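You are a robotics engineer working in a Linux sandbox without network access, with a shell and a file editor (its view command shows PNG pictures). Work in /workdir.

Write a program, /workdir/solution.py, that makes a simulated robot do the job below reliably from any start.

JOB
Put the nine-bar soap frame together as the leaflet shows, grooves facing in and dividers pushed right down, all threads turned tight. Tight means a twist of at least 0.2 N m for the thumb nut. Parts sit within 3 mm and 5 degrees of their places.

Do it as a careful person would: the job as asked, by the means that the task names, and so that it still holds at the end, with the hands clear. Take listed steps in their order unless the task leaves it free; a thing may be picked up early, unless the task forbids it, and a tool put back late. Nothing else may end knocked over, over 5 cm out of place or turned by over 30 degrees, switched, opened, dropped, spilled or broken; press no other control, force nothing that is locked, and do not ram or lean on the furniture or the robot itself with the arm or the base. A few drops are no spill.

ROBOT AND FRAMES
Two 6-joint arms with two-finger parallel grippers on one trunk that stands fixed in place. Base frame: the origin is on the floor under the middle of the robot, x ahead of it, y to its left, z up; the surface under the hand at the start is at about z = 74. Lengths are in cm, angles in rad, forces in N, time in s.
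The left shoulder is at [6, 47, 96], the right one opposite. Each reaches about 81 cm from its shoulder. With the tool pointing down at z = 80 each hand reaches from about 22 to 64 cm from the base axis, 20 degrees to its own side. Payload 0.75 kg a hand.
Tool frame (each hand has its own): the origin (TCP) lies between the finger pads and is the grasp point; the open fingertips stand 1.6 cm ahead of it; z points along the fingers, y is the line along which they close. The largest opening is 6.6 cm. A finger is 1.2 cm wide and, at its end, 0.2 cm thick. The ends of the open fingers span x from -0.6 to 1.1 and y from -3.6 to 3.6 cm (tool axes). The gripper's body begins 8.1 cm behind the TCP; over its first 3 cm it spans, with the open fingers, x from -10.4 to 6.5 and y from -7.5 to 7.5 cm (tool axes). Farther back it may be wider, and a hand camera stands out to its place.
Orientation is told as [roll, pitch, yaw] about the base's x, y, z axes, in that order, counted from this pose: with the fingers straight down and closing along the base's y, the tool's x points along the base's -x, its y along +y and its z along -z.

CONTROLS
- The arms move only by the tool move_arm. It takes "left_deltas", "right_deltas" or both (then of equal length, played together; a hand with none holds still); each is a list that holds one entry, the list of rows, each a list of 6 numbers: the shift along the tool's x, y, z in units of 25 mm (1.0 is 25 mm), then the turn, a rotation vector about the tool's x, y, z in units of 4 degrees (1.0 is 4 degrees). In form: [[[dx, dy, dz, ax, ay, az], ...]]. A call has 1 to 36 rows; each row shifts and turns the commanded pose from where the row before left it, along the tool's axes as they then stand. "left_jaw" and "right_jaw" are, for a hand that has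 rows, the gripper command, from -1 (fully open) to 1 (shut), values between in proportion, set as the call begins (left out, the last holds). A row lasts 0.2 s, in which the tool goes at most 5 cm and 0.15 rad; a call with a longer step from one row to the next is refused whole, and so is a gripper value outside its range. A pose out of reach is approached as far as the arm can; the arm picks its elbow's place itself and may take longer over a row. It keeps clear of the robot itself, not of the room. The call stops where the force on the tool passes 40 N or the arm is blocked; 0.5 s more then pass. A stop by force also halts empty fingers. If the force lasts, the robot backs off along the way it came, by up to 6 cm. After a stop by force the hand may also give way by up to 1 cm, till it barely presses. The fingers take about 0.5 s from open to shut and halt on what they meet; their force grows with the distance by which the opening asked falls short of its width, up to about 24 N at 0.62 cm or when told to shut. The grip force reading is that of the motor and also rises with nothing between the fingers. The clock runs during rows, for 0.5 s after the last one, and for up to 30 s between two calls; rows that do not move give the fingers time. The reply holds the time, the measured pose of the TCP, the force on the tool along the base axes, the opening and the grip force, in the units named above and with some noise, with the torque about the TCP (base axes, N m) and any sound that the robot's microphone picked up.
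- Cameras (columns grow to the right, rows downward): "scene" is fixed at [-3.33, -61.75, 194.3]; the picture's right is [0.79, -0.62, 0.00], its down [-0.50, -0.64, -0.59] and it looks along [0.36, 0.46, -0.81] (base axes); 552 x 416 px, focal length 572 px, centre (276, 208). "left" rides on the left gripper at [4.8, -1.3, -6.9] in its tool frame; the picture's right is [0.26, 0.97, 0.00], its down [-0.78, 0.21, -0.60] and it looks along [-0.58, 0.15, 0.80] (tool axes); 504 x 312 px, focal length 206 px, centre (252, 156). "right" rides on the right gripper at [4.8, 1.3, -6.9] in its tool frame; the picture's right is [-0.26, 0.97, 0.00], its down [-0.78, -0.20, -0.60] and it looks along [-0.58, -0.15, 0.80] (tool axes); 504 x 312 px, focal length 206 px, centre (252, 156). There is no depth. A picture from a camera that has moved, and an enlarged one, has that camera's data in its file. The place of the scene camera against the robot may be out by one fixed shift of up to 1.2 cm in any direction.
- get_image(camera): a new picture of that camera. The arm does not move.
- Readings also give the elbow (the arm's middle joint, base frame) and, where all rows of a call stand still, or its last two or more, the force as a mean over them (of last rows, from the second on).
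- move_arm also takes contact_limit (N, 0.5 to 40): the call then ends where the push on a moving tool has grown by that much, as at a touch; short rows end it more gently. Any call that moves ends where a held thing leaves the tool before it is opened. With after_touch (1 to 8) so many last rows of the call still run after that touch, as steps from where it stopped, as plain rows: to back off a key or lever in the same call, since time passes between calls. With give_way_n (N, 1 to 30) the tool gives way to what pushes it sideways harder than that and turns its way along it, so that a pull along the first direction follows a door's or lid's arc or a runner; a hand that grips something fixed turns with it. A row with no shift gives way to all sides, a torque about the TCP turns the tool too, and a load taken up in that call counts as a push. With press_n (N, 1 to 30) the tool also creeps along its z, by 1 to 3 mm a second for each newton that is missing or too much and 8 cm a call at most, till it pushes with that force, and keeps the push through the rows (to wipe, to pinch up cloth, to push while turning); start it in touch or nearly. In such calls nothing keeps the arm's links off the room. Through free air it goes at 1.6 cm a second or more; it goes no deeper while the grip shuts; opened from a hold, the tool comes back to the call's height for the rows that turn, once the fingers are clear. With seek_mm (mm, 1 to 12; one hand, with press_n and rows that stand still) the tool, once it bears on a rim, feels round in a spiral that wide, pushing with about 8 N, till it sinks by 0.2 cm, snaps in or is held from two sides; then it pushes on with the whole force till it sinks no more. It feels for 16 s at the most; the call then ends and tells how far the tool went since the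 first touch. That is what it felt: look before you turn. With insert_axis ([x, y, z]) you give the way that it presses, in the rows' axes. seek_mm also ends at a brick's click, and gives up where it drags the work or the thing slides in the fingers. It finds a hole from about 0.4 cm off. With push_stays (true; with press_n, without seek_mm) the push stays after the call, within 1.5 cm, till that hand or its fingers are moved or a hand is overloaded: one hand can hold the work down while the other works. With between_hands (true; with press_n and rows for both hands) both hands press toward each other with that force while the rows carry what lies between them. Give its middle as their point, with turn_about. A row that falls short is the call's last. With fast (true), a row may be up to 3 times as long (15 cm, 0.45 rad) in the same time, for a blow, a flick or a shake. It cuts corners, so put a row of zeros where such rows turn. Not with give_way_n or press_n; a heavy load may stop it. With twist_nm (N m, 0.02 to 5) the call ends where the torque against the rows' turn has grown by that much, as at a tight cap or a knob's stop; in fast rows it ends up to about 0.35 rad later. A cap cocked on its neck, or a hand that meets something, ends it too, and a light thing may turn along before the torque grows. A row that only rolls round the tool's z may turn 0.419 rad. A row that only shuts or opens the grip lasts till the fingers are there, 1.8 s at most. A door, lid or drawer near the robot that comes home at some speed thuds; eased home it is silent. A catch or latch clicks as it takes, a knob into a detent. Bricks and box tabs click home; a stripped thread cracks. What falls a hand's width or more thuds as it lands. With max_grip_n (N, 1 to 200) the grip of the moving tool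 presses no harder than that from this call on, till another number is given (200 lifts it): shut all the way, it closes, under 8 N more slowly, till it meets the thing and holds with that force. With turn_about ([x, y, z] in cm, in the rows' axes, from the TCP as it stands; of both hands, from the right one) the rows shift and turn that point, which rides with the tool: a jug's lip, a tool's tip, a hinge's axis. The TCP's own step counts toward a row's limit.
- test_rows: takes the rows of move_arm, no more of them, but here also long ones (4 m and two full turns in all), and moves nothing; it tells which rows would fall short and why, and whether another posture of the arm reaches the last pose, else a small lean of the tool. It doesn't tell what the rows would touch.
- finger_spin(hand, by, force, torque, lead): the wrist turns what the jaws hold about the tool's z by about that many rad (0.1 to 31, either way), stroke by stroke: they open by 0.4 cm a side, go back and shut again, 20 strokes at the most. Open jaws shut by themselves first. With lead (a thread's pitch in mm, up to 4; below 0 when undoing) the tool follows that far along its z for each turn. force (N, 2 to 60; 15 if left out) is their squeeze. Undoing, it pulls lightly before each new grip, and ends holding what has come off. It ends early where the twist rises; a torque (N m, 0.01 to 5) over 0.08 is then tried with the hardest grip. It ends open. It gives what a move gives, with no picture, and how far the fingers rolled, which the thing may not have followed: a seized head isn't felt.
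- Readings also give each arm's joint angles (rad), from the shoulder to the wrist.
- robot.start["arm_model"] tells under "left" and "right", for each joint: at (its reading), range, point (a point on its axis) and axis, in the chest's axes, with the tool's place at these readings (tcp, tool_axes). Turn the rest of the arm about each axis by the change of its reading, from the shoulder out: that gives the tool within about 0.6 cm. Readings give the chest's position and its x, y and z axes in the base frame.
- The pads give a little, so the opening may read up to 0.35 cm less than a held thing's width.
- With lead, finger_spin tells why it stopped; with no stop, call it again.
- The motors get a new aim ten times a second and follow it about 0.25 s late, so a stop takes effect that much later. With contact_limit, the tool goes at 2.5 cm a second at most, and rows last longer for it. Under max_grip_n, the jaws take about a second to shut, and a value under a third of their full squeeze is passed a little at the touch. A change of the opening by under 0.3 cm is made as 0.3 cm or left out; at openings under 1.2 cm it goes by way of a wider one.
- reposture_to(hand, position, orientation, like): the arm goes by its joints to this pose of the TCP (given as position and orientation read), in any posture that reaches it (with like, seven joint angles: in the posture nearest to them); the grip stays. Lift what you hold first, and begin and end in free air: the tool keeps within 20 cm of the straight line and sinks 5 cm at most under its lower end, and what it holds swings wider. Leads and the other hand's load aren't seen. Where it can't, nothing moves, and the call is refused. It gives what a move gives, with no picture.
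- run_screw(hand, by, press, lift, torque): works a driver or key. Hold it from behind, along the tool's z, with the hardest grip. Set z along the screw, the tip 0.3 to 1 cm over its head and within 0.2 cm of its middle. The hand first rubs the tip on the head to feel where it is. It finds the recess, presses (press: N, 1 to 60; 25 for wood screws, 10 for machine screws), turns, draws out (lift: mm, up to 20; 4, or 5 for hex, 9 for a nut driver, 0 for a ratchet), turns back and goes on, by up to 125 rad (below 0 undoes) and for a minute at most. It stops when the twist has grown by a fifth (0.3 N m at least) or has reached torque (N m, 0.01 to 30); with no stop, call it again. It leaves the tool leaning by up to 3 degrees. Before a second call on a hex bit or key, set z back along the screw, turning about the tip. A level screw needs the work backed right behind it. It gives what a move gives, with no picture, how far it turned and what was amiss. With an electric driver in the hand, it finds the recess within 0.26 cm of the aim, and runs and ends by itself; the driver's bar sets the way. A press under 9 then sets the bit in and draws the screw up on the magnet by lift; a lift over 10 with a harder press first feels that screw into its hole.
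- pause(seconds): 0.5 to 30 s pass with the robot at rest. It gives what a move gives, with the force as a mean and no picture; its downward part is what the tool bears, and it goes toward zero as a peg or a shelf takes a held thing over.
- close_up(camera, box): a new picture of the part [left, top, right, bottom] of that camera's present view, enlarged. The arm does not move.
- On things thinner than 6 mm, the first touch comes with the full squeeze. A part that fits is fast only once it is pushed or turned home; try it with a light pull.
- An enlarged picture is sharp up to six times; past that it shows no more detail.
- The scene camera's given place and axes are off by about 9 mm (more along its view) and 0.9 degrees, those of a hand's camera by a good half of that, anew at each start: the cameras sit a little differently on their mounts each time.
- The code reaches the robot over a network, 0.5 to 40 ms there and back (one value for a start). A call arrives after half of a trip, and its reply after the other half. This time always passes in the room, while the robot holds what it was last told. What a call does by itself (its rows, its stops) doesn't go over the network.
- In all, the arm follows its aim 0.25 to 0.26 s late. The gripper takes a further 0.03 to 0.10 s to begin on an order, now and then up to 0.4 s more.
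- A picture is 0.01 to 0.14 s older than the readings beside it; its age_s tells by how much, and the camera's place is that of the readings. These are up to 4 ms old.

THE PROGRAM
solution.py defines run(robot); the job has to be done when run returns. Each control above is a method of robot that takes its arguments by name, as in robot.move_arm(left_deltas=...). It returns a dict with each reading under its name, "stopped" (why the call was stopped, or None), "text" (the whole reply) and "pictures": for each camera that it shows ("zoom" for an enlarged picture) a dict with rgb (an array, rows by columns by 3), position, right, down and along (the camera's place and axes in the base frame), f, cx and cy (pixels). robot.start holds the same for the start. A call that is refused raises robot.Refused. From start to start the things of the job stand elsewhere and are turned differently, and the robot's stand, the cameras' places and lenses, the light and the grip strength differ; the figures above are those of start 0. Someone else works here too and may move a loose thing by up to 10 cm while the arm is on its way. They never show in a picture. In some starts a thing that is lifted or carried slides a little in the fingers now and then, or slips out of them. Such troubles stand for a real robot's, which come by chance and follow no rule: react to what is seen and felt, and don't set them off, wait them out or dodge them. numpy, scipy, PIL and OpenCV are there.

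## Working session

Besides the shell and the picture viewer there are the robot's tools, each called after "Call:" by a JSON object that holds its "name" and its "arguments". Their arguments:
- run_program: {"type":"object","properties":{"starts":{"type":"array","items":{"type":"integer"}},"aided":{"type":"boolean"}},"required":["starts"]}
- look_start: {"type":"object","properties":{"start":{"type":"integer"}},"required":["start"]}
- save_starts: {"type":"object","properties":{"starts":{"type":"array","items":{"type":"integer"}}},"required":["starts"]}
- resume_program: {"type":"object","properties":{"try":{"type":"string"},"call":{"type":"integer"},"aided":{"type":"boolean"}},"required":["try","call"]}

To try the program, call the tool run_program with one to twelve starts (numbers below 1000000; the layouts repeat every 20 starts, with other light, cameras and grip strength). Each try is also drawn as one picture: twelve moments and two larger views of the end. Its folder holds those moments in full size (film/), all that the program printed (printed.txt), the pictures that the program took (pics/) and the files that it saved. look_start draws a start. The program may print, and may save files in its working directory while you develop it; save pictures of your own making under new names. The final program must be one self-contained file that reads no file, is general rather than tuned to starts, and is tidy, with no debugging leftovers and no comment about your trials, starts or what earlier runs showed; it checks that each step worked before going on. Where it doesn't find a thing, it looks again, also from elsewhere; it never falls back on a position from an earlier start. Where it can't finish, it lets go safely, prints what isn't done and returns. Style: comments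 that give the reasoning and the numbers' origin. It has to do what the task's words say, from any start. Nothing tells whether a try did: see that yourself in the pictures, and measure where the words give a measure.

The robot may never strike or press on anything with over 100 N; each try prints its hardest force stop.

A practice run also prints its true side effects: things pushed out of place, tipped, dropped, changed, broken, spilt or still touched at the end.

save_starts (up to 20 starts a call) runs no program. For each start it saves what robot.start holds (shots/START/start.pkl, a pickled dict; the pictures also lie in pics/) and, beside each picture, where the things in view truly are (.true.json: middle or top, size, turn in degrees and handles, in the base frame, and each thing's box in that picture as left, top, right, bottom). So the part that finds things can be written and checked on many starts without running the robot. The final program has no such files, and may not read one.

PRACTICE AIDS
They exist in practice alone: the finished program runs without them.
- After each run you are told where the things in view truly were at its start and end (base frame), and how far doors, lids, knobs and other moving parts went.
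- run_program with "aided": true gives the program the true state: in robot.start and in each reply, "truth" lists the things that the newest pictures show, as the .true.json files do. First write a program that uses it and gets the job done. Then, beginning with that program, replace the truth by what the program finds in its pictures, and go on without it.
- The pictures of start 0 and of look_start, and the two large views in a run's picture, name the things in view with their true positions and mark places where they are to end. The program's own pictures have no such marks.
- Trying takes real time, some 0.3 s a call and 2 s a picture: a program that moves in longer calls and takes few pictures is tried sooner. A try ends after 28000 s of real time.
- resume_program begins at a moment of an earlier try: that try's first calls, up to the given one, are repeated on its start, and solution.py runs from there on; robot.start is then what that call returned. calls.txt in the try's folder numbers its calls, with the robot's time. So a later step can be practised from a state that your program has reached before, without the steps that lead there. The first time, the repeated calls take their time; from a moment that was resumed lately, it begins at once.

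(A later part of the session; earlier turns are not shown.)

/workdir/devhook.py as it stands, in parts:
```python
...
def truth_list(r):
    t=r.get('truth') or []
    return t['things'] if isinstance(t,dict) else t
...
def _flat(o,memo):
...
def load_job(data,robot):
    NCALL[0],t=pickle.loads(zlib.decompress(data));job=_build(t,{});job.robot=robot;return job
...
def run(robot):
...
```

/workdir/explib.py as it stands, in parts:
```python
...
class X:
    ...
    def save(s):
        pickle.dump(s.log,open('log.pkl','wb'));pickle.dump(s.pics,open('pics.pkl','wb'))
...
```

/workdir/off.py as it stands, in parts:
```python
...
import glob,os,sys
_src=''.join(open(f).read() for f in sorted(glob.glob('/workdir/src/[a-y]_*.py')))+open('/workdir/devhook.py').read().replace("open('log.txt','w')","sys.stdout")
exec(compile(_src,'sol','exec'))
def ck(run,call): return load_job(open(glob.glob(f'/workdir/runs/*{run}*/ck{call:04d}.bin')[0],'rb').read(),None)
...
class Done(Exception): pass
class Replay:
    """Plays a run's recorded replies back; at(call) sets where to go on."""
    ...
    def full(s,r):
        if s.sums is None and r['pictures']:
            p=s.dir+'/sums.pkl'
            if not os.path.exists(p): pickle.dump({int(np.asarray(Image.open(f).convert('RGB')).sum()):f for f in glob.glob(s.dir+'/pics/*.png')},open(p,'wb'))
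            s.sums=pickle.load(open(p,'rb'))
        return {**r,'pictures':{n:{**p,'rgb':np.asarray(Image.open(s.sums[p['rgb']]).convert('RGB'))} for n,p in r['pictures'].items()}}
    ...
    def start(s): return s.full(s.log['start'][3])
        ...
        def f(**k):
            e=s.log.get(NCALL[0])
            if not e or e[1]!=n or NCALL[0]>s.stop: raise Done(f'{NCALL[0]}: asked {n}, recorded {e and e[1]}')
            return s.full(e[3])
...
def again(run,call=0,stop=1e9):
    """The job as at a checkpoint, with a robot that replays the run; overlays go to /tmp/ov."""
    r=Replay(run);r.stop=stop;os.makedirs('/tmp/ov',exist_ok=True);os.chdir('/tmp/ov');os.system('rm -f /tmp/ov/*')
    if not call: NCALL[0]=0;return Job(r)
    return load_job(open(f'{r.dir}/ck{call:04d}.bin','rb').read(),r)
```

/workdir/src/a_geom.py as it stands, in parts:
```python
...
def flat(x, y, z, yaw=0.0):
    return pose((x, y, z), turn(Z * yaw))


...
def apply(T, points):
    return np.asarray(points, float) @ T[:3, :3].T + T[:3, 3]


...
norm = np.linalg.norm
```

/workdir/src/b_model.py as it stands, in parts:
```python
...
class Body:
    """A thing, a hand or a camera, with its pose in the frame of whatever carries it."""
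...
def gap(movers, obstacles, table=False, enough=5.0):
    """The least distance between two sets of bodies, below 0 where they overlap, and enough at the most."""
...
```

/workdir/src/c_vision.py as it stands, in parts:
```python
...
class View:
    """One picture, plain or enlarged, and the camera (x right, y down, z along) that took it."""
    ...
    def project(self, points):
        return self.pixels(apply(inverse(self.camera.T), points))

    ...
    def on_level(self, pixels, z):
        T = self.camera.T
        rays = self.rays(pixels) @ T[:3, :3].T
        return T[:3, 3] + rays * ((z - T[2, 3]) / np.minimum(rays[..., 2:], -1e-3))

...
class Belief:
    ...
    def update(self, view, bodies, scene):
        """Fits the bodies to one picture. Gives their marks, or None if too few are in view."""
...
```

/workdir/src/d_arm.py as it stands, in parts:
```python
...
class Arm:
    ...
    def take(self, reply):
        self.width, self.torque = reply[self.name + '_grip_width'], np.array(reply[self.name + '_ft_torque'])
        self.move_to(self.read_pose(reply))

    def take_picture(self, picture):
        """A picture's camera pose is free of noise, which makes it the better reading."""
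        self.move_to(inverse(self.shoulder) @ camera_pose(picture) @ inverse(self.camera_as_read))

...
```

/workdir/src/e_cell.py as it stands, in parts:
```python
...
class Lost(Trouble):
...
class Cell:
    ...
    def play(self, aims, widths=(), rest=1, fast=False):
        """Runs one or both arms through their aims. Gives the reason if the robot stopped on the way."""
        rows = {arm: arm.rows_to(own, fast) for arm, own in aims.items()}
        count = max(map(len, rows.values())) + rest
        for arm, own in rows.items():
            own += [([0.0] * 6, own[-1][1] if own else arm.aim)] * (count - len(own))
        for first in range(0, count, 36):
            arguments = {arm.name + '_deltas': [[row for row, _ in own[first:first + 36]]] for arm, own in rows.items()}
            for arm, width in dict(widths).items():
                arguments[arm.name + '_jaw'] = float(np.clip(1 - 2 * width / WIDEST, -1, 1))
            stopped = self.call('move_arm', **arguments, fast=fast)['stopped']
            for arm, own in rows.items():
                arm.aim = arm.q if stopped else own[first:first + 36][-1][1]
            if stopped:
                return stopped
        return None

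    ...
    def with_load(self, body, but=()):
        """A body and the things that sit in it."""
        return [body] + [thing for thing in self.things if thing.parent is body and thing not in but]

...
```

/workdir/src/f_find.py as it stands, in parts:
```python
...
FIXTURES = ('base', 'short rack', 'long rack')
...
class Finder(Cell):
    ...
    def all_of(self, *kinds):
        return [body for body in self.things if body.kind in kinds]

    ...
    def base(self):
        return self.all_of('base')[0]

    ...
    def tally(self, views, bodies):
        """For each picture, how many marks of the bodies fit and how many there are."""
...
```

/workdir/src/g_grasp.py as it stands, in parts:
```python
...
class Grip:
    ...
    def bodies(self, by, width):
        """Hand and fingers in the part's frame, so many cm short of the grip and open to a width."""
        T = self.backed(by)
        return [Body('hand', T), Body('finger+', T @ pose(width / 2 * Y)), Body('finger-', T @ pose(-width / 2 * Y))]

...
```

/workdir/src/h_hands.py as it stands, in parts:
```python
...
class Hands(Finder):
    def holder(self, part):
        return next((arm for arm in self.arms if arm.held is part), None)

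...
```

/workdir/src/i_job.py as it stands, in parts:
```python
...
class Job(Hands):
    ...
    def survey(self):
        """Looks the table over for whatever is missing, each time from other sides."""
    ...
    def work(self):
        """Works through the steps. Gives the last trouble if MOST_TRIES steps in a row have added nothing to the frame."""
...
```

View /workdir/view/a.png

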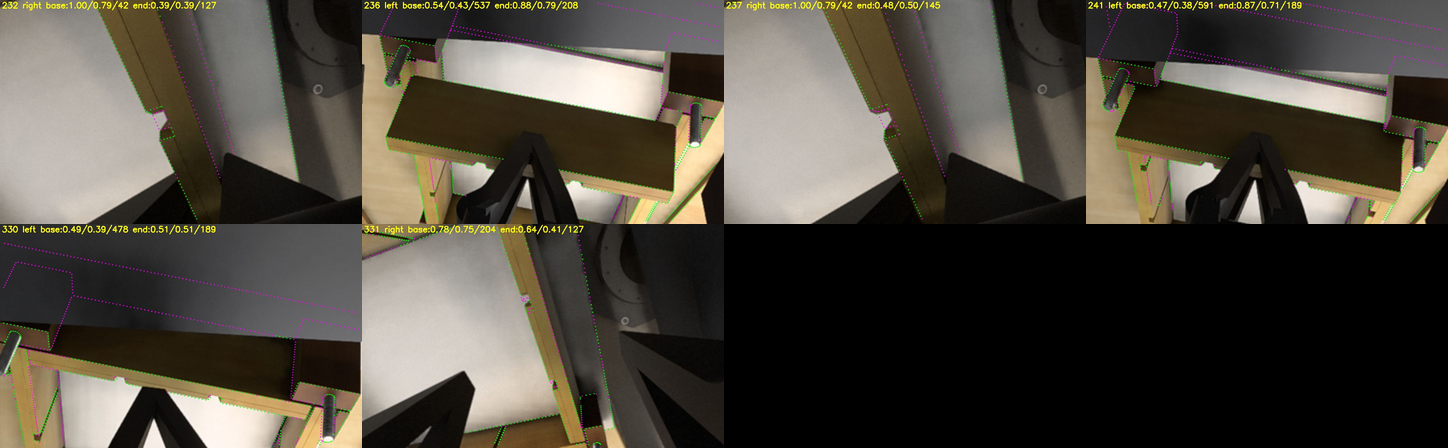

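```bash
cd /workdir && python3 - <<'E'
from off import *
r2=Replay('028_start68')
ims=[r2.full(r2.log[n][3])['pictures'] for n in (234,235)]
x=r2.log[230][3] if 'left_position' in r2.log[230][3] else r2.log[229][3]
print(x['left_position'],x['left_orientation'],x['left_joint angles'],x['right_position'], list(ims[0].values())[0]['position'])
a=[cv2.resize(list(p.values())[0]['rgb'],(700,440)) for p in ims]
fs=sorted(glob.glob('runs/028_start64/film/*'));print(fs[-4:])
a+=[cv2.resize(np.asarray(Image.open(f).convert('RGB')),(700,440)) for f in (fs[-4],fs[-1])]
Image.fromarray(np.vstack([np.hstack(a[:2]),np.hstack(a[2:])])).save('view/a.png')
E
grep -l "meet the robot" runs/*/replies.pkl
```

```text
[9.08, 0.54, 96.09] [-0.112, -0.36, -0.232] [1.646, 0.281, 0.0, 1.578, -0.37, 1.136, 1.525] [24.15, -2.89, 85.06] [  2.18   1.67 100.98]
['runs/028_start64/film/08_518s.png', 'runs/028_start64/film/09_648s.png', 'runs/028_start64/film/10_841s.png', 'runs/028_start64/film/11_921s.png']
runs/028_start63/replies.pkl
runs/028_start64/replies.pkl
```

View /workdir/view/a.png

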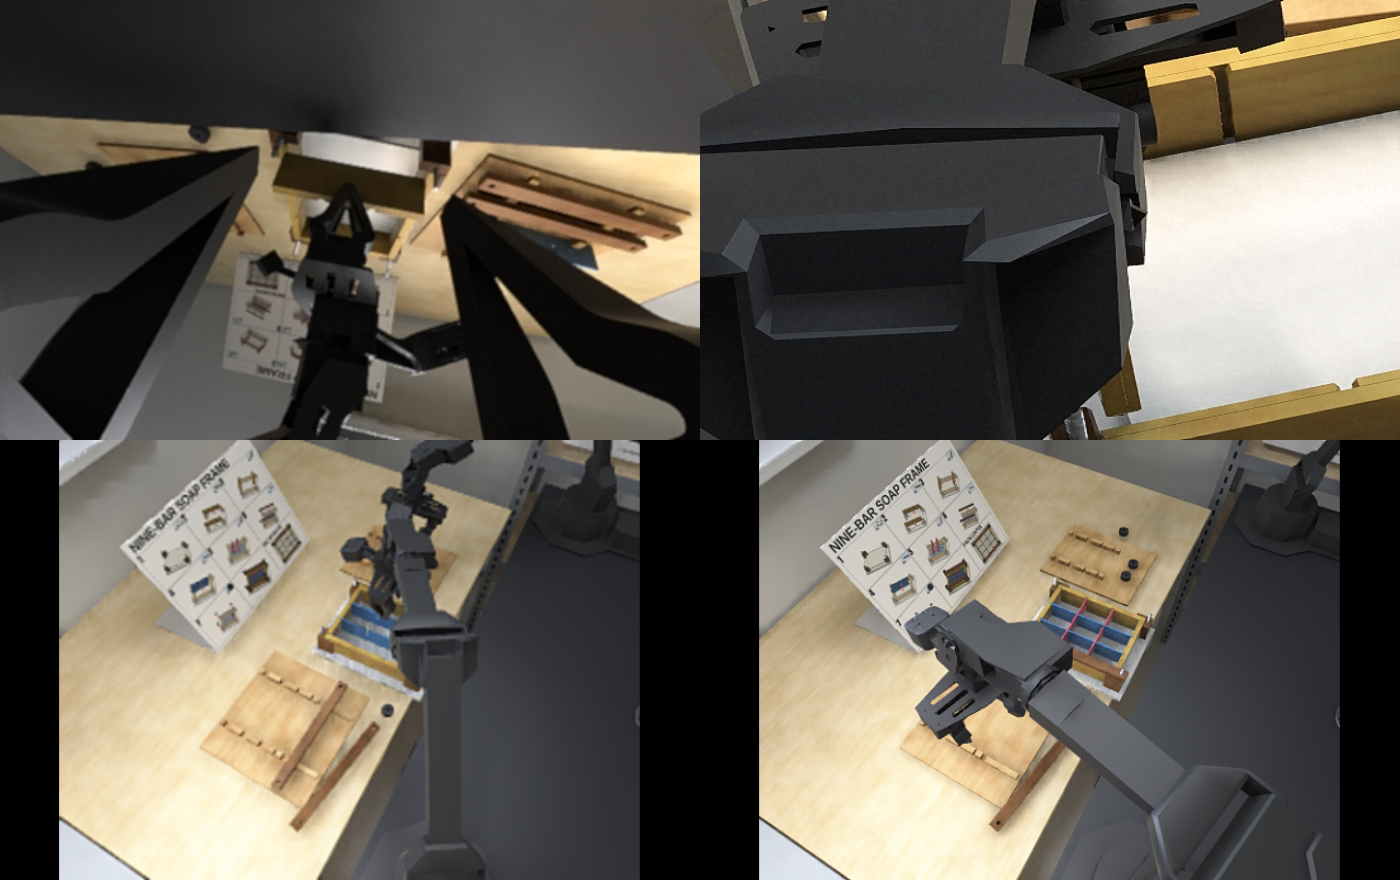

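```bash
cd /workdir && python3 - <<'E'
from off import *
r2=Replay('028_start68');j=ck('028_start68',int(sorted(glob.glob('runs/028_start68/ck*'))[8][-8:-4]))
p=list(r2.full(r2.log[234][3])['pictures'].values())[0];arm=j.arms[0];arm.take_picture(p);v=View(p,arm.camera)
px=np.array([(0,115),(350,131),(700,153)])*(504/700,312/440)
for z in(82,83.3,85): print(z,v.on_level(px,z))
# scene view of start 64
r=Replay('028_start64');j=ck('028_start64',int(sorted(glob.glob('runs/028_start64/ck*'))[-1][-8:-4]))
p=r.start['pictures']['scene'];v=View(p,j.scene_camera)
im=cv2.resize(p['rgb'],None,fx=2,fy=2);im=np.clip(im*1.8,0,255).astype(np.uint8)
for x in (-7,16,19):
  pts=v.project(np.array([(x,y,83.3) for y in range(-70,71,10)]))
  for q in pts: cv2.circle(im,tuple(int(a) for a in q*2),3,(255,0,0) if x==16 else (0,255,0),-1)
Image.fromarray(im).save('view/a.png')
for run in('028_start64','028_start63'):
  r=Replay(run);arms={a.name:a for a in j.arms}
  for n,e in r.log.items():
    t=e[3].get('text','')
    if "meet the robot" in t and (run[-1]=='3' or n in(574,577,583,589)):
      name='left' if 'left hand out' in t else 'right';a=arms[name];a.linkage.offsets*=0;a.take(e[3]);
      pts=np.vstack([apply(b.T,b.shape.points) for b in a.bodies[:3]]);low=pts[pts[:,2]<83.3]
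      print(run,n,name,a.hand.at,len(low) and low[low[:,0].argmin()],[round(gap([b],[Body('leaflet',flat(-14,a.side*47,53.3))]),1) for b in a.bodies[:3]],t[t.index('row'):][:90].split('\n')[0])
E
```

```text
Traceback (most recent call last):
  File "<stdin>", line 2, in <module>
IndexError: list index out of range
```

View /workdir/view/a.png

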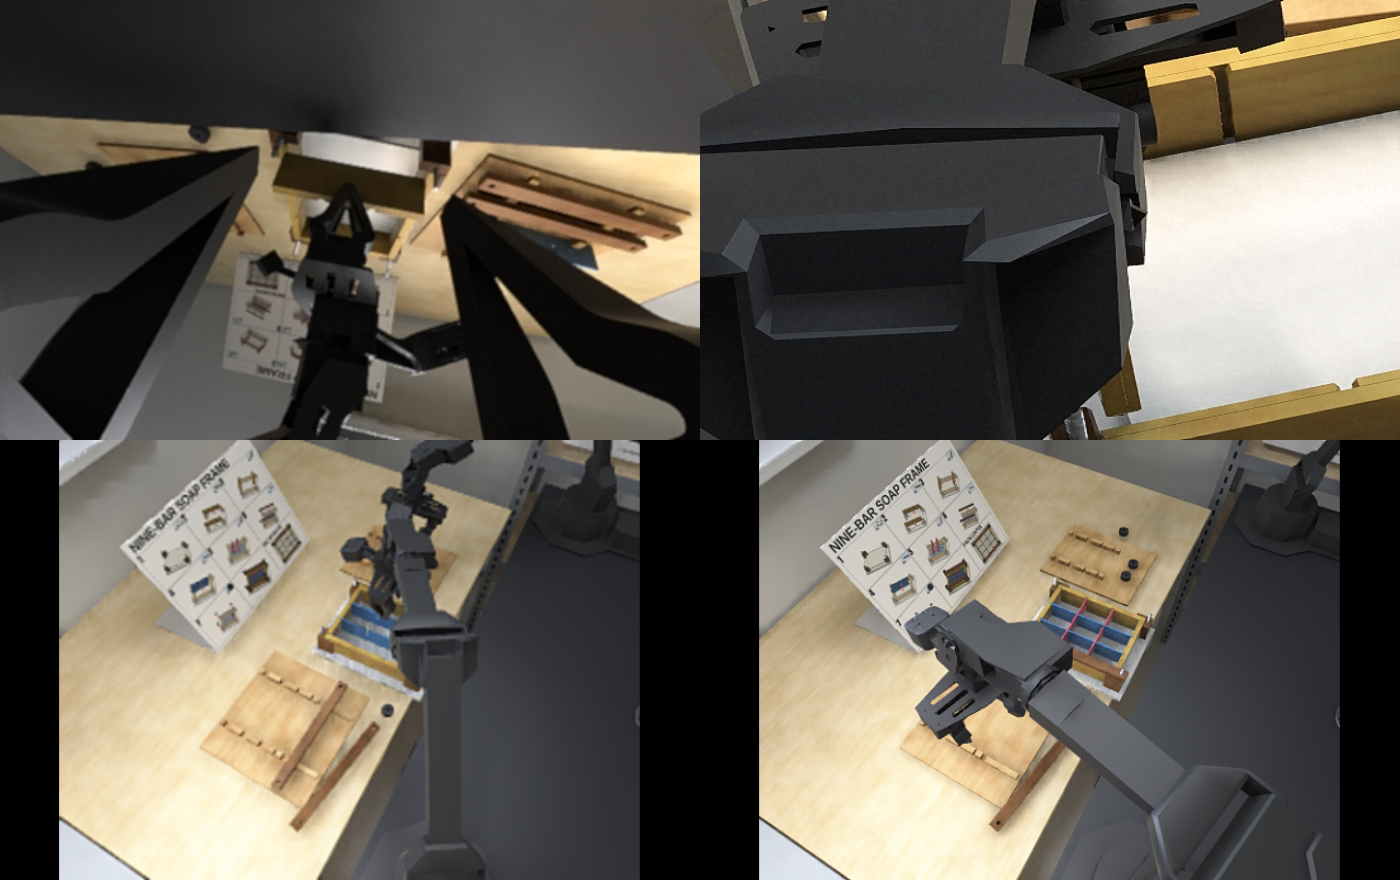

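```bash
cd /workdir && cat >> off.py <<'E'
def cks(run): return [int(f[-8:-4]) for f in sorted(glob.glob(f'/workdir/runs/*{run}*/ck*.bin'))]
E
cat > /tmp/p.py <<'E'
from off import *
r2=Replay('028_start68');j=ck('028_start68',cks('028_start68')[-1])
p=list(r2.full(r2.log[234][3])['pictures'].values())[0];arm=j.arms[0];arm.take_picture(p);v=View(p,arm.camera)
px=np.array([(0,115),(350,131),(700,153)])*(504/700,312/440)
for z in(82,83.3,85): print(z,v.on_level(px,z).ravel())
r=Replay('028_start64');j=ck('028_start64',cks('028_start64')[-1])
p=r.start['pictures']['scene'];v=View(p,j.scene_camera)
im=cv2.resize(p['rgb'],None,fx=2,fy=2);im=np.clip(im*1.8,0,255).astype(np.uint8)
for x in (-7,16,19):
  pts=v.project(np.array([(x,y,83.3) for y in range(-70,71,10)]))
  for q in pts: cv2.circle(im,tuple(int(a) for a in q*2),3,(255,0,0) if x==16 else (0,255,0),-1)
Image.fromarray(im).save('view/a.png')
for run in('028_start64','028_start63'):
  r=Replay(run);arms={a.name:a for a in j.arms}
  for n,e in r.log.items():
    t=e[3].get('text','')
    if "meet the robot" in t and (run[-1]=='3' or n in(574,577,583,589)):
      name='left' if 'left hand out' in t else 'right';a=arms[name];a.linkage.offsets*=0;a.take(e[3]);
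      pts=np.vstack([apply(b.T,b.shape.points) for b in a.bodies[:3]]);low=pts[pts[:,2]<83.3]
      print(run,n,name,a.hand.at,len(low) and low[low[:,0].argmin()],[round(gap([b],[Body('leaflet',flat(-14,a.side*47,53.3))]),1) for b in a.bodies[:3]],t[t.index('row '):][:90].split('\n')[0])
E
PYTHONPATH=. python3 /tmp/p.py
```

```text
Traceback (most recent call last):
  File "/tmp/p.py", line 1, in <module>
    from off import *
  File "/workdir/off.py", line 4, in <module>
    exec(compile(_src,'sol','exec'))
    ~~~~^^^^^^^^^^^^^^^^^^^^^^^^^^^^
  File "sol", line 6, in <module>
    OFFLINE=True
    ^^^^^^^^^^
ModuleNotFoundError: No module named 'cv2'
```

View /workdir/view/a.png

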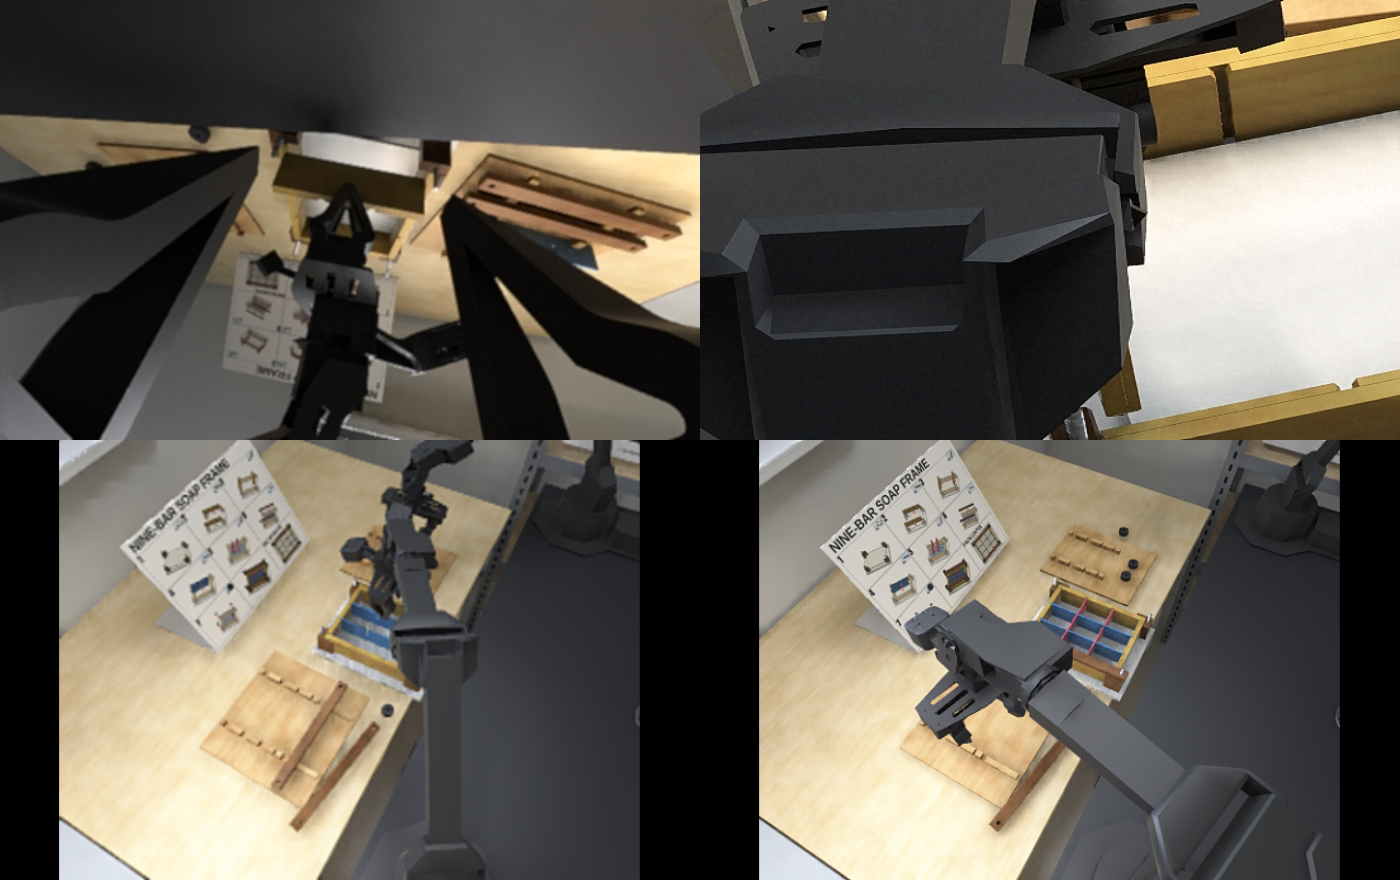

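```bash
cd /workdir && python3 - < /tmp/p.py
```

```text
82 [ 18.79 -43.22  82.    18.35  -3.18  82.    18.6   22.28  82.  ]
83.3 [ 17.61 -40.12  83.3   17.2   -2.83  83.3   17.44  20.88  83.3 ]
85 [ 16.06 -36.07  85.    15.69  -2.38  85.    15.91  19.05  85.  ]
028_start64 574 left [25.93 34.47 81.5 ] [15.52 22.63 83.02] [np.float64(-0.5), 5.0, np.float64(1.4)] row 3 (row 3: the arm would meet the robot's body; short by 1.7 cm and 0.0 rad)
028_start64 577 left [25.14 34.63 81.27] [14.79 22.76 82.91] [np.float64(-0.9), 5.0, np.float64(2.1)] row 2 (row 2: the arm would meet the robot's body; short by 2.2 cm and 0.035 rad)
028_start64 583 left [23.58 34.85 80.7 ] [13.71 22.64 82.82] [np.float64(-1.3), 5.0, np.float64(1.3)] row 1 (row 1: the arm would meet the robot's body; short by 1.7 cm and 0.07 rad)
028_start64 589 left [23.6  34.82 80.73] [13.66 22.67 82.83] [np.float64(-1.3), 5.0, np.float64(1.3)] row 1 (row 1: the arm would meet the robot's body; short by 2.8 cm and 0.087 rad)
028_start63 186 right [ 21.3  -13.03  84.47] [ 17.69 -12.79  83.17] [5.0, 5.0, 5.0] row 3 (row 3: the arm would meet the robot's body; short by 1.2 cm and 0.0 rad)
028_start63 188 right [ 21.28 -13.1   84.33] [ 19.69 -12.84  83.21] [5.0, 5.0, 5.0] row 1 (row 1: the arm would meet the robot's body; short by 0.5 cm and 0.017 rad)
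028_start63 192 right [ 21.59 -12.96  79.84] [ 17.79 -10.93  82.98] [np.float64(3.8), 5.0, 5.0] row 5 (row 5: the arm would meet the robot's body; short by 0.4 cm and 0.0 rad)
028_start63 193 right [ 21.58 -12.98  79.83] [ 17.78 -10.95  82.97] [np.float64(3.8), 5.0, 5.0] row 1 (row 1: the arm would meet the robot's body; short by 0.5 cm and 0.017 rad)
028_start63 194 right [ 21.58 -13.    79.81] [ 17.78 -10.97  82.95] [np.float64(3.7), 5.0, 5.0] row 1 (row 1: the arm would meet the robot's body; short by 0.5 cm and 0.017 rad)
028_start63 195 right [ 21.57 -13.04  79.8 ] [ 17.77 -11.01  82.94] [np.float64(3.7), 5.0, 5.0] row 1 (row 1: the arm would meet the robot's body; short by 0.5 cm and 0.017 rad)
028_start63 196 right [ 21.57 -13.05  79.79] [ 17.77 -11.01  82.93] [np.float64(3.7), 5.0, 5.0] row 1 (row 1: the arm would meet the robot's body; short by 0.5 cm and 0.017 rad)
028_start63 197 right [ 21.57 -13.07  79.77] [ 17.77 -11.03  82.9 ] [np.float64(3.7), 5.0, 5.0] row 1 (row 1: the arm would meet the robot's body; short by 0.5 cm and 0.017 rad)
028_start63 198 right [ 21.57 -13.08  79.76] [ 17.77 -11.04  82.89] [np.float64(3.7), 5.0, 5.0] row 1 (row 1: the arm would meet the robot's body; short by 0.5 cm and 0.017 rad)
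```

View /workdir/view/a.png

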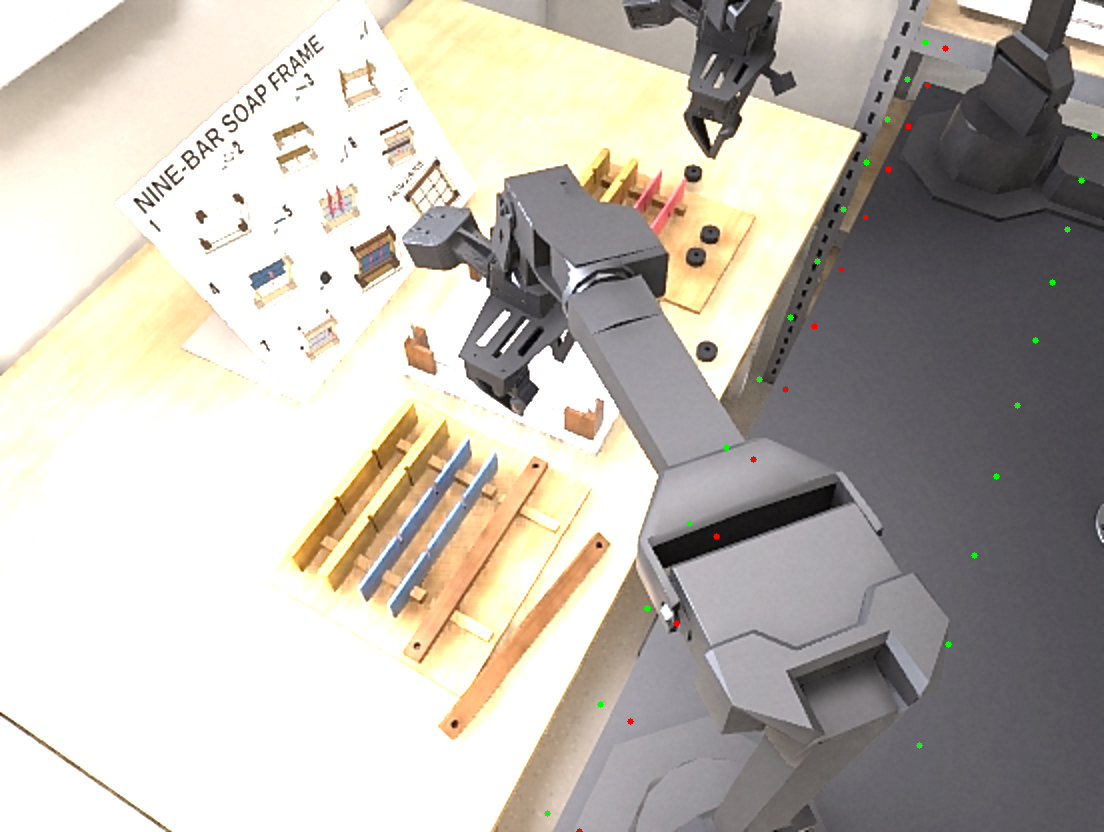

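```bash
cd /workdir
cat > dist.py <<'E'
# disturbances in aided runs: things that jump with no hand near, and slips
from off import *
for d in sorted(glob.glob(f'runs/{sys.argv[1]}*')):
    r=Replay(d[5:]);prev=None;hands=None;out=[]
    for n,e in r.log.items():
        x=e[3];ts=truth_list(x)
        h=[np.array(x[a+'_position']) for a in('left','right')] if 'left_position' in x else hands
        if x.get('stopped') and 'left the tool' in x['stopped']: out.append(f'{n} left the tool')
        if ts and prev:
            for name in {t['name'] for t in ts}:
                a=[t for t in prev if t['name']==name];b=[t for t in ts if t['name']==name]
                if len(a)!=len(b): continue
                gone=[t for t in a if all(norm(np.subtract(t['centre'],u['centre']))>.7 for u in b)]
                new=[t for t in b if all(norm(np.subtract(t['centre'],u['centre']))>.7 for u in a)]
                for t,u in zip(gone,new):
                    w=[x.get(k+'_grip_width',9) for k in('left','right')]
                    near=[norm(np.subtract(t['centre'],p)) for p in hands]
                    if not any(dd<(19 if 'base' in name else 9) and ww<3.3 for dd,ww in zip(near,w)) and min(norm(np.subtract(t['centre'],u['centre'])),99)<14 and e[1]=='move_arm':
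                        out.append(f"{n} t{x['t']:.0f} {name} {t['centre']}y{t['yaw']:.0f}t{t['tilt']} -> {u['centre']}y{u['yaw']:.0f}t{u['tilt']} hands {np.round(near)} w{w}")
        prev,hands=ts or prev,h
    print(d,*out[:8],sep='\n   ')
E
python3 dist.py 028
```

```text
runs/028_start60
   434 t664 frame end [27.1, 1.2, 77.7]y90t1 -> [27.4, 2.0, 77.7]y88t1 hands [27. 14.] w[6.6, 0.2]
   434 t664 frame side [37.5, 9.3, 77.8]y0t1 -> [38.1, 9.7, 77.8]y-2t1 hands [20. 10.] w[6.6, 0.2]
runs/028_start63
runs/028_start64
runs/028_start65
   118 left the tool
runs/028_start68
runs/028_start69
runs/028_start72
   520 t900 thumb nut [39.6, -25.1, 75.6]y90t0 -> [47.2, -28.8, 75.6]y89t0 hands [38. 41.] w[6.58, 6.58]
runs/028_start79
```

```bash
cd /workdir && df -h /workdir /tmp | tail -2; rm -rf old/src_0700; cp -r src old/src_0700 && sed "s#/workdir/src/#/workdir/old/src_0700/#; s#/workdir/devhook.py#/workdir/old/devhook_0700.py#" off.py > off_old.py && cp devhook.py old/devhook_0700.py && mkdir -p snaps && cat > snap.py <<'E'
# replays runs with the code that made them and saves the state before each look: snap.py RUN...
from off_old import *
import off_old as o
o.say=lambda *a:None;Cell.note=lambda *a:None;Cell.fit=o._fit;Job.checkpoint=lambda s:(_ for _ in()).throw(Done('ck'))
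Replay.Refused=ZeroDivisionError
taken=[];depth=[0];out=[]
_p=Cell.picture
def pic(s,*a):
    v=_p(s,*a)
    if v: taken.append((NCALL[0],s.cameras[v.camera]))
    return v
Cell.picture=pic
def wrap_(name):
    f=getattr(Hands,name)
    def g(s,*a):
        if depth[0]: return f(s,*a)
        depth[0]=1;taken.clear();body=a[1];state=zlib.compress(pickle.dumps((NCALL[0],o._flat(s,{}))),1)
        e=dict(run=RUN,n=NCALL[0],how=name,body=s.things.index(body),kind=body.kind,held=bool(s.holder(body)),first=a[2] if name=='measure' and len(a)>2 else 1.0,state=state,truth=truth_list(s.last),caller=sys._getframe(1).f_code.co_name,res='lost base')
        try:
            e['res']=f(s,*a);return e['res']
        finally:
            depth[0]=0;e.update(views=list(taken),T=body.T,base=s.base.T)
            if taken: out.append(e)
    setattr(Hands,name,g)
wrap_('measure');wrap_('sighted')
for RUN in sys.argv[1:]:
    out.clear();r=Replay(RUN)
    for c in cks(RUN):
        j=load_job(open(f'{r.dir}/ck{c:04d}.bin','rb').read(),r);j.last={}
        try: j.work()
        except Done as d:
            if str(d)!='ck': print(RUN,c,d,flush=True)
        except Exception as d: print(RUN,c,repr(d),flush=True)
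    pickle.dump(out,open(f'/workdir/snaps/{RUN}.pkl','wb'));print(RUN,len(out),flush=True)
E
export OPENBLAS_NUM_THREADS=1; nohup python3 snap.py 028_start63 028_start68 028_start60 028_start65 028_start72 028_start64 > /tmp/snap.txt 2>&1 &
cd /workdir; cat > /tmp/p.py <<'E'
from off import *
Cell.verbose=True;Cell.fit=__import__('off')._fit
class Stop(Exception): pass
def fp(s,views,kind): raise Stop
Finder.find_parts=fp
fa=Finder.fit_all
def fit_all(s,views,subjects=()):
    fa(s,views,subjects)
    for b in s.all_of(*FIXTURES):
        h,c=s.tally(views,s.with_load(b));print(b.kind,b.at,' '.join(f'{s.cameras[v.camera][0]}{v.n}:{a:.0f}/{n:.0f}' for v,a,n in zip(views,h,c)))
Finder.fit_all=fit_all
for run in('028_start79','028_start69'):
    j=again(run)
    try: j.survey()
    except Stop: pass
E
python3 - < /tmp/p.py 2>&1 | cut -c1-220
```

```text
/dev/vda        252G  3.2G   78G   4% /
/dev/vda        252G  3.2G   78G   4% /
    base [6. 6. 2. 8.] [ 55. 159.  89.  71.] 0.0 [20.91 40.22 78.38] [0. 0. 1.] 125.0535228295788
    base [ 5. 13. 17.  6.] [ 30. 203. 174. 138.] 0.0 [57.6  14.9  78.38] [0. 0. 1.] 62.18873385392469
    base [5. 5. 5. 5.] [ 53. 171.  99.  82.] 0.0 [20.93 41.92 78.38] [0. 0. 1.] 125.0535228295788
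    base [3. 9. 6. 4.] [ 60. 212. 119.  91.] 0.0 [20.34 40.29 78.38] [0. 0. 1.] 37.918311805232925
    base [ 85. 217. 108.  89.] [168. 237. 213. 152.] 0.64 [47.86  5.17 78.38] [-0.  0.  1.] 87.77187603206208
base [48.61  4.64 74.  ] s20:2/44 s7:3/8 l1:79/164 r2:9/146 l4:43/93 r6:1/37 l9:121/149 r11:30/76 l13:215/239 r15:109/201 l17:100/147 r19:6/26
    short rack [ 95. 114.  39.  18.] [108. 252. 280. 145.] 0.0 [ 47.8  -22.35  75.1 ] [-0. -0.  1.] -90.43622656043155
    short rack [65. 32. 40. 40.] [123. 341. 257. 271.] 0.0 [ 49.07 -22.54  75.1 ] [-0. -0.  1.] -85.8099957016946
    short rack [103.  16.  28.  26.] [116. 329. 240. 145.] 0.0 [ 48.9  -23.04  75.1 ] [-0. -0.  1.] -89.35436451218533
    short rack [ 40. 142.  41.  38.] [119. 269. 245. 251.] 0.0 [ 48.15 -22.34  75.1 ] [ 0. -0.  1.] -88.1655718305296
    short rack [ 80. 125. 126.  73.] [127. 278. 265. 303.] 0.0 [ 46.39 -22.91  75.1 ] [ 0. -0.  1.] -91.86314829574685
    short rack [109. 119.  26.  82.] [126. 260. 164. 147.] 0.48 [ 46.45 -23.89  75.09] [0. 0. 1.] -92.12559651385372
    short rack [ 94.  34. 111.  89.] [141. 271. 241. 106.] 0.43 [ 47.29 -20.96  75.1 ] [-0. -0.  1.] -91.94115466649123
    short rack [167. 160.  82.  17.] [261. 259. 143. 137.] 0.53 [ 47.23 -21.81  75.1 ] [ 0. -0.  1.] -91.97577584737608
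    short rack [166. 156.  84.  16.] [260. 248. 143. 138.] 0.53 [ 47.32 -21.77  75.1 ] [ 0. -0.  1.] -91.9318149165702
    short rack [119. 123.  33.  68.] [140. 247. 163. 144.] 0.0 [ 46.41 -23.09  75.1 ] [ 0. -0.  1.] -91.30518369422967
    short rack [ 58.  70. 158.  16.] [141. 251. 252. 108.] 0.0 [ 46.41 -21.91  75.1 ] [0. 0. 1.] -92.6304719748978
    short rack [129. 127.  17.  55.] [315. 243. 123. 136.] 0.0 [ 45.44 -23.09  75.1 ] [0. 0. 1.] -91.47574732425568
    short rack [ 48. 152.  97.  61.] [308. 237. 142. 151.] 0.42 [ 47.72 -21.06  75.1 ] [ 0. -0.  1.] -89.77635987105629
    short rack [160.  54. 103.  98.] [235. 255. 142. 112.] 0.55 [ 48.34 -21.15  75.1 ] [ 0. -0.  1.] -90.79376608689427
base [48.63  5.18 74.  ] s20:1/30 s7:1/4 l1:87/163 r2:8/126 l4:39/91 r6:0/34 l9:118/145 r11:21/70 l13:217/237 r15:99/201 l17:98/147 r19:1/31
short rack [ 48.26 -21.31  74.  ] s20:79/92 s7:89/103 l1:18/43 r2:27/139 l4:0/0 r6:108/144 l9:4/39 r11:44/267 l13:13/148 r15:27/273 l17:1/17 r19:173/234
    long rack [187.  27.  29. 139.] [234. 331. 303. 180.] 0.36 [49.68 37.52 75.1 ] [-0. -0.  1.] -88.84651939514391
    long rack [191.  29.  66.  77.] [231. 334. 305. 194.] 0.0 [48.96 37.36 75.1 ] [-0. -0.  1.] -88.23429208004708
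    long rack [137. 189.  28.  24.] [180. 234. 331. 302.] 0.36 [49.67 37.51 75.1 ] [-0. -0.  1.] -88.85430536324942
    long rack [131.  27. 184.  22.] [181. 329. 235. 302.] 0.34 [49.68 37.49 75.1 ] [-0. -0.  1.] -88.85948140449713
    long rack [141. 242. 105.  82.] [244. 341. 220. 180.] 0.57 [48.72 36.16 75.1 ] [-0. -0.  1.] -89.61907772806008
base [49.03  5.16 74.  ] s20:4/38 s7:0/2 l1:108/167 r2:7/124 l4:47/93 r6:0/29 l9:123/149 r11:34/70 l13:219/240 r15:114/202 l17:105/145 r19:2/27
short rack [ 48.38 -21.46  73.99] s20:79/96 s7:82/95 l1:0/44 r2:27/139 l4:0/0 r6:108/145 l9:4/44 r11:55/276 l13:18/147 r15:21/285 l17:1/17 r19:176/233
long rack [48.66 36.15 74.01] s20:98/226 s7:86/189 l1:152/244 r2:3/23 l4:228/289 r6:0/0 l9:265/346 r11:0/0 l13:59/87 r15:34/139 l17:196/282 r19:0/0
    base [14. 13. 10.  4.] [ 82. 179. 161. 112.] 0.0 [71.3  -7.22 78.38] [0. 0. 1.] -9.270422048691767
    base [ 7. 14. 15.  9.] [ 61. 134. 131. 127.] 0.0 [70.13 -8.3  78.38] [0. 0. 1.] 47.864788975654115
    base [15. 16. 15. 12.] [ 88. 163. 123.  99.] 0.0 [72.22 -1.68 78.38] [0. 0. 1.] 107.86478897565411
    base [13.  6.  1.  4.] [109. 101.  69.  53.] 0.0 [57.04 70.69 78.38] [0. 0. 1.] 7.918311805232925
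    base [17.  4.  3.  2.] [ 70. 141.  78.  65.] 0.0 [43.62 65.91 78.38] [0. 0. 1.] -3.5408440973835367
    base [6. 2. 8. 0.] [ 74. 108.  67.  41.] 0.0 [45.2  69.29 78.38] [0. 0. 1.] 89.32394487827057
    base [ 85. 182. 114.  88.] [160. 205. 165. 113.] 0.72 [56.42 -8.22 78.38] [-0.  0.  1.] 170.80282181230265
base [56.44 -8.05 74.  ] s20:22/65 s7:13/39 l1:99/107 r2:107/150 l4:19/21 r6:48/51 l9:108/134 r11:181/207 l13:129/140 r15:110/132 l17:40/46 r19:81/89
    short rack [219. 186.  72.  54.] [252. 213. 134. 202.] 0.65 [ 55.42 -33.07  75.1 ] [-0.  0.  1.] -91.36632111500023
base [56.36 -8.13 74.  ] s20:19/67 s7:14/56 l1:101/108 r2:111/150 l4:20/21 r6:47/51 l9:106/133 r11:180/207 l13:128/139 r15:111/132 l17:40/46 r19:81/88
short rack [ 55.38 -33.11  74.  ] s20:223/253 s7:187/214 l1:14/18 r2:24/154 l4:0/0 r6:53/201 l9:26/81 r11:70/133 l13:46/117 r15:26/100 l17:0/0 r19:32/293
    long rack [23.  7.  9. 15.] [ 44. 169. 141.  28.] 0.0 [66.57 -1.59 75.1 ] [0. 0. 1.] 92.00796574046072
    long rack [ 9. 11. 10. 11.] [ 40. 159. 114. 123.] 0.0 [65.53 -3.15 75.1 ] [0. 0. 1.] 56.45915590261646
    long rack [151. 357. 162. 180.] [189. 420. 179. 221.] 0.83 [52.97 22.15 75.1 ] [-0.  0.  1.] -86.6143198180938
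base [56.34 -8.1  74.  ] s20:20/67 s7:15/55 l1:100/108 r2:122/149 l4:20/21 r6:47/51 l9:109/133 r11:178/205 l13:130/139 r15:108/130 l17:41/47 r19:83/88
short rack [ 55.33 -33.09  74.  ] s20:223/253 s7:185/214 l1:14/18 r2:27/154 l4:0/0 r6:51/201 l9:23/81 r11:70/133 l13:43/117 r15:30/99 l17:0/0 r19:28/292
long rack [53.   22.13 74.  ] s20:0/0 s7:0/0 l1:155/190 r2:27/27 l4:140/165 r6:0/0 l9:182/220 r11:138/148 l13:214/284 r15:156/178 l17:357/421 r19:0/0
```

```bash
sleep 420; cat /tmp/snap.txt; ls -la /workdir/snaps
```

```text
028_start63 119 252: asked get_image, recorded move_arm
028_start63 35
028_start68 211 487: asked move_arm, recorded pause
028_start68 82
028_start60 132
total 50784
drwxr-xr-x  2 agent agent     4096 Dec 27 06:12 .
drwxr-xr-x 11 agent agent     4096 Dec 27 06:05 ..
-rw-r--r--  1 agent agent 27466673 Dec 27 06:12 028_start60.pkl
-rw-r--r--  1 agent agent  7364470 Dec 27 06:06 028_start63.pkl
-rw-r--r--  1 agent agent 17159164 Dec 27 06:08 028_start68.pkl
```

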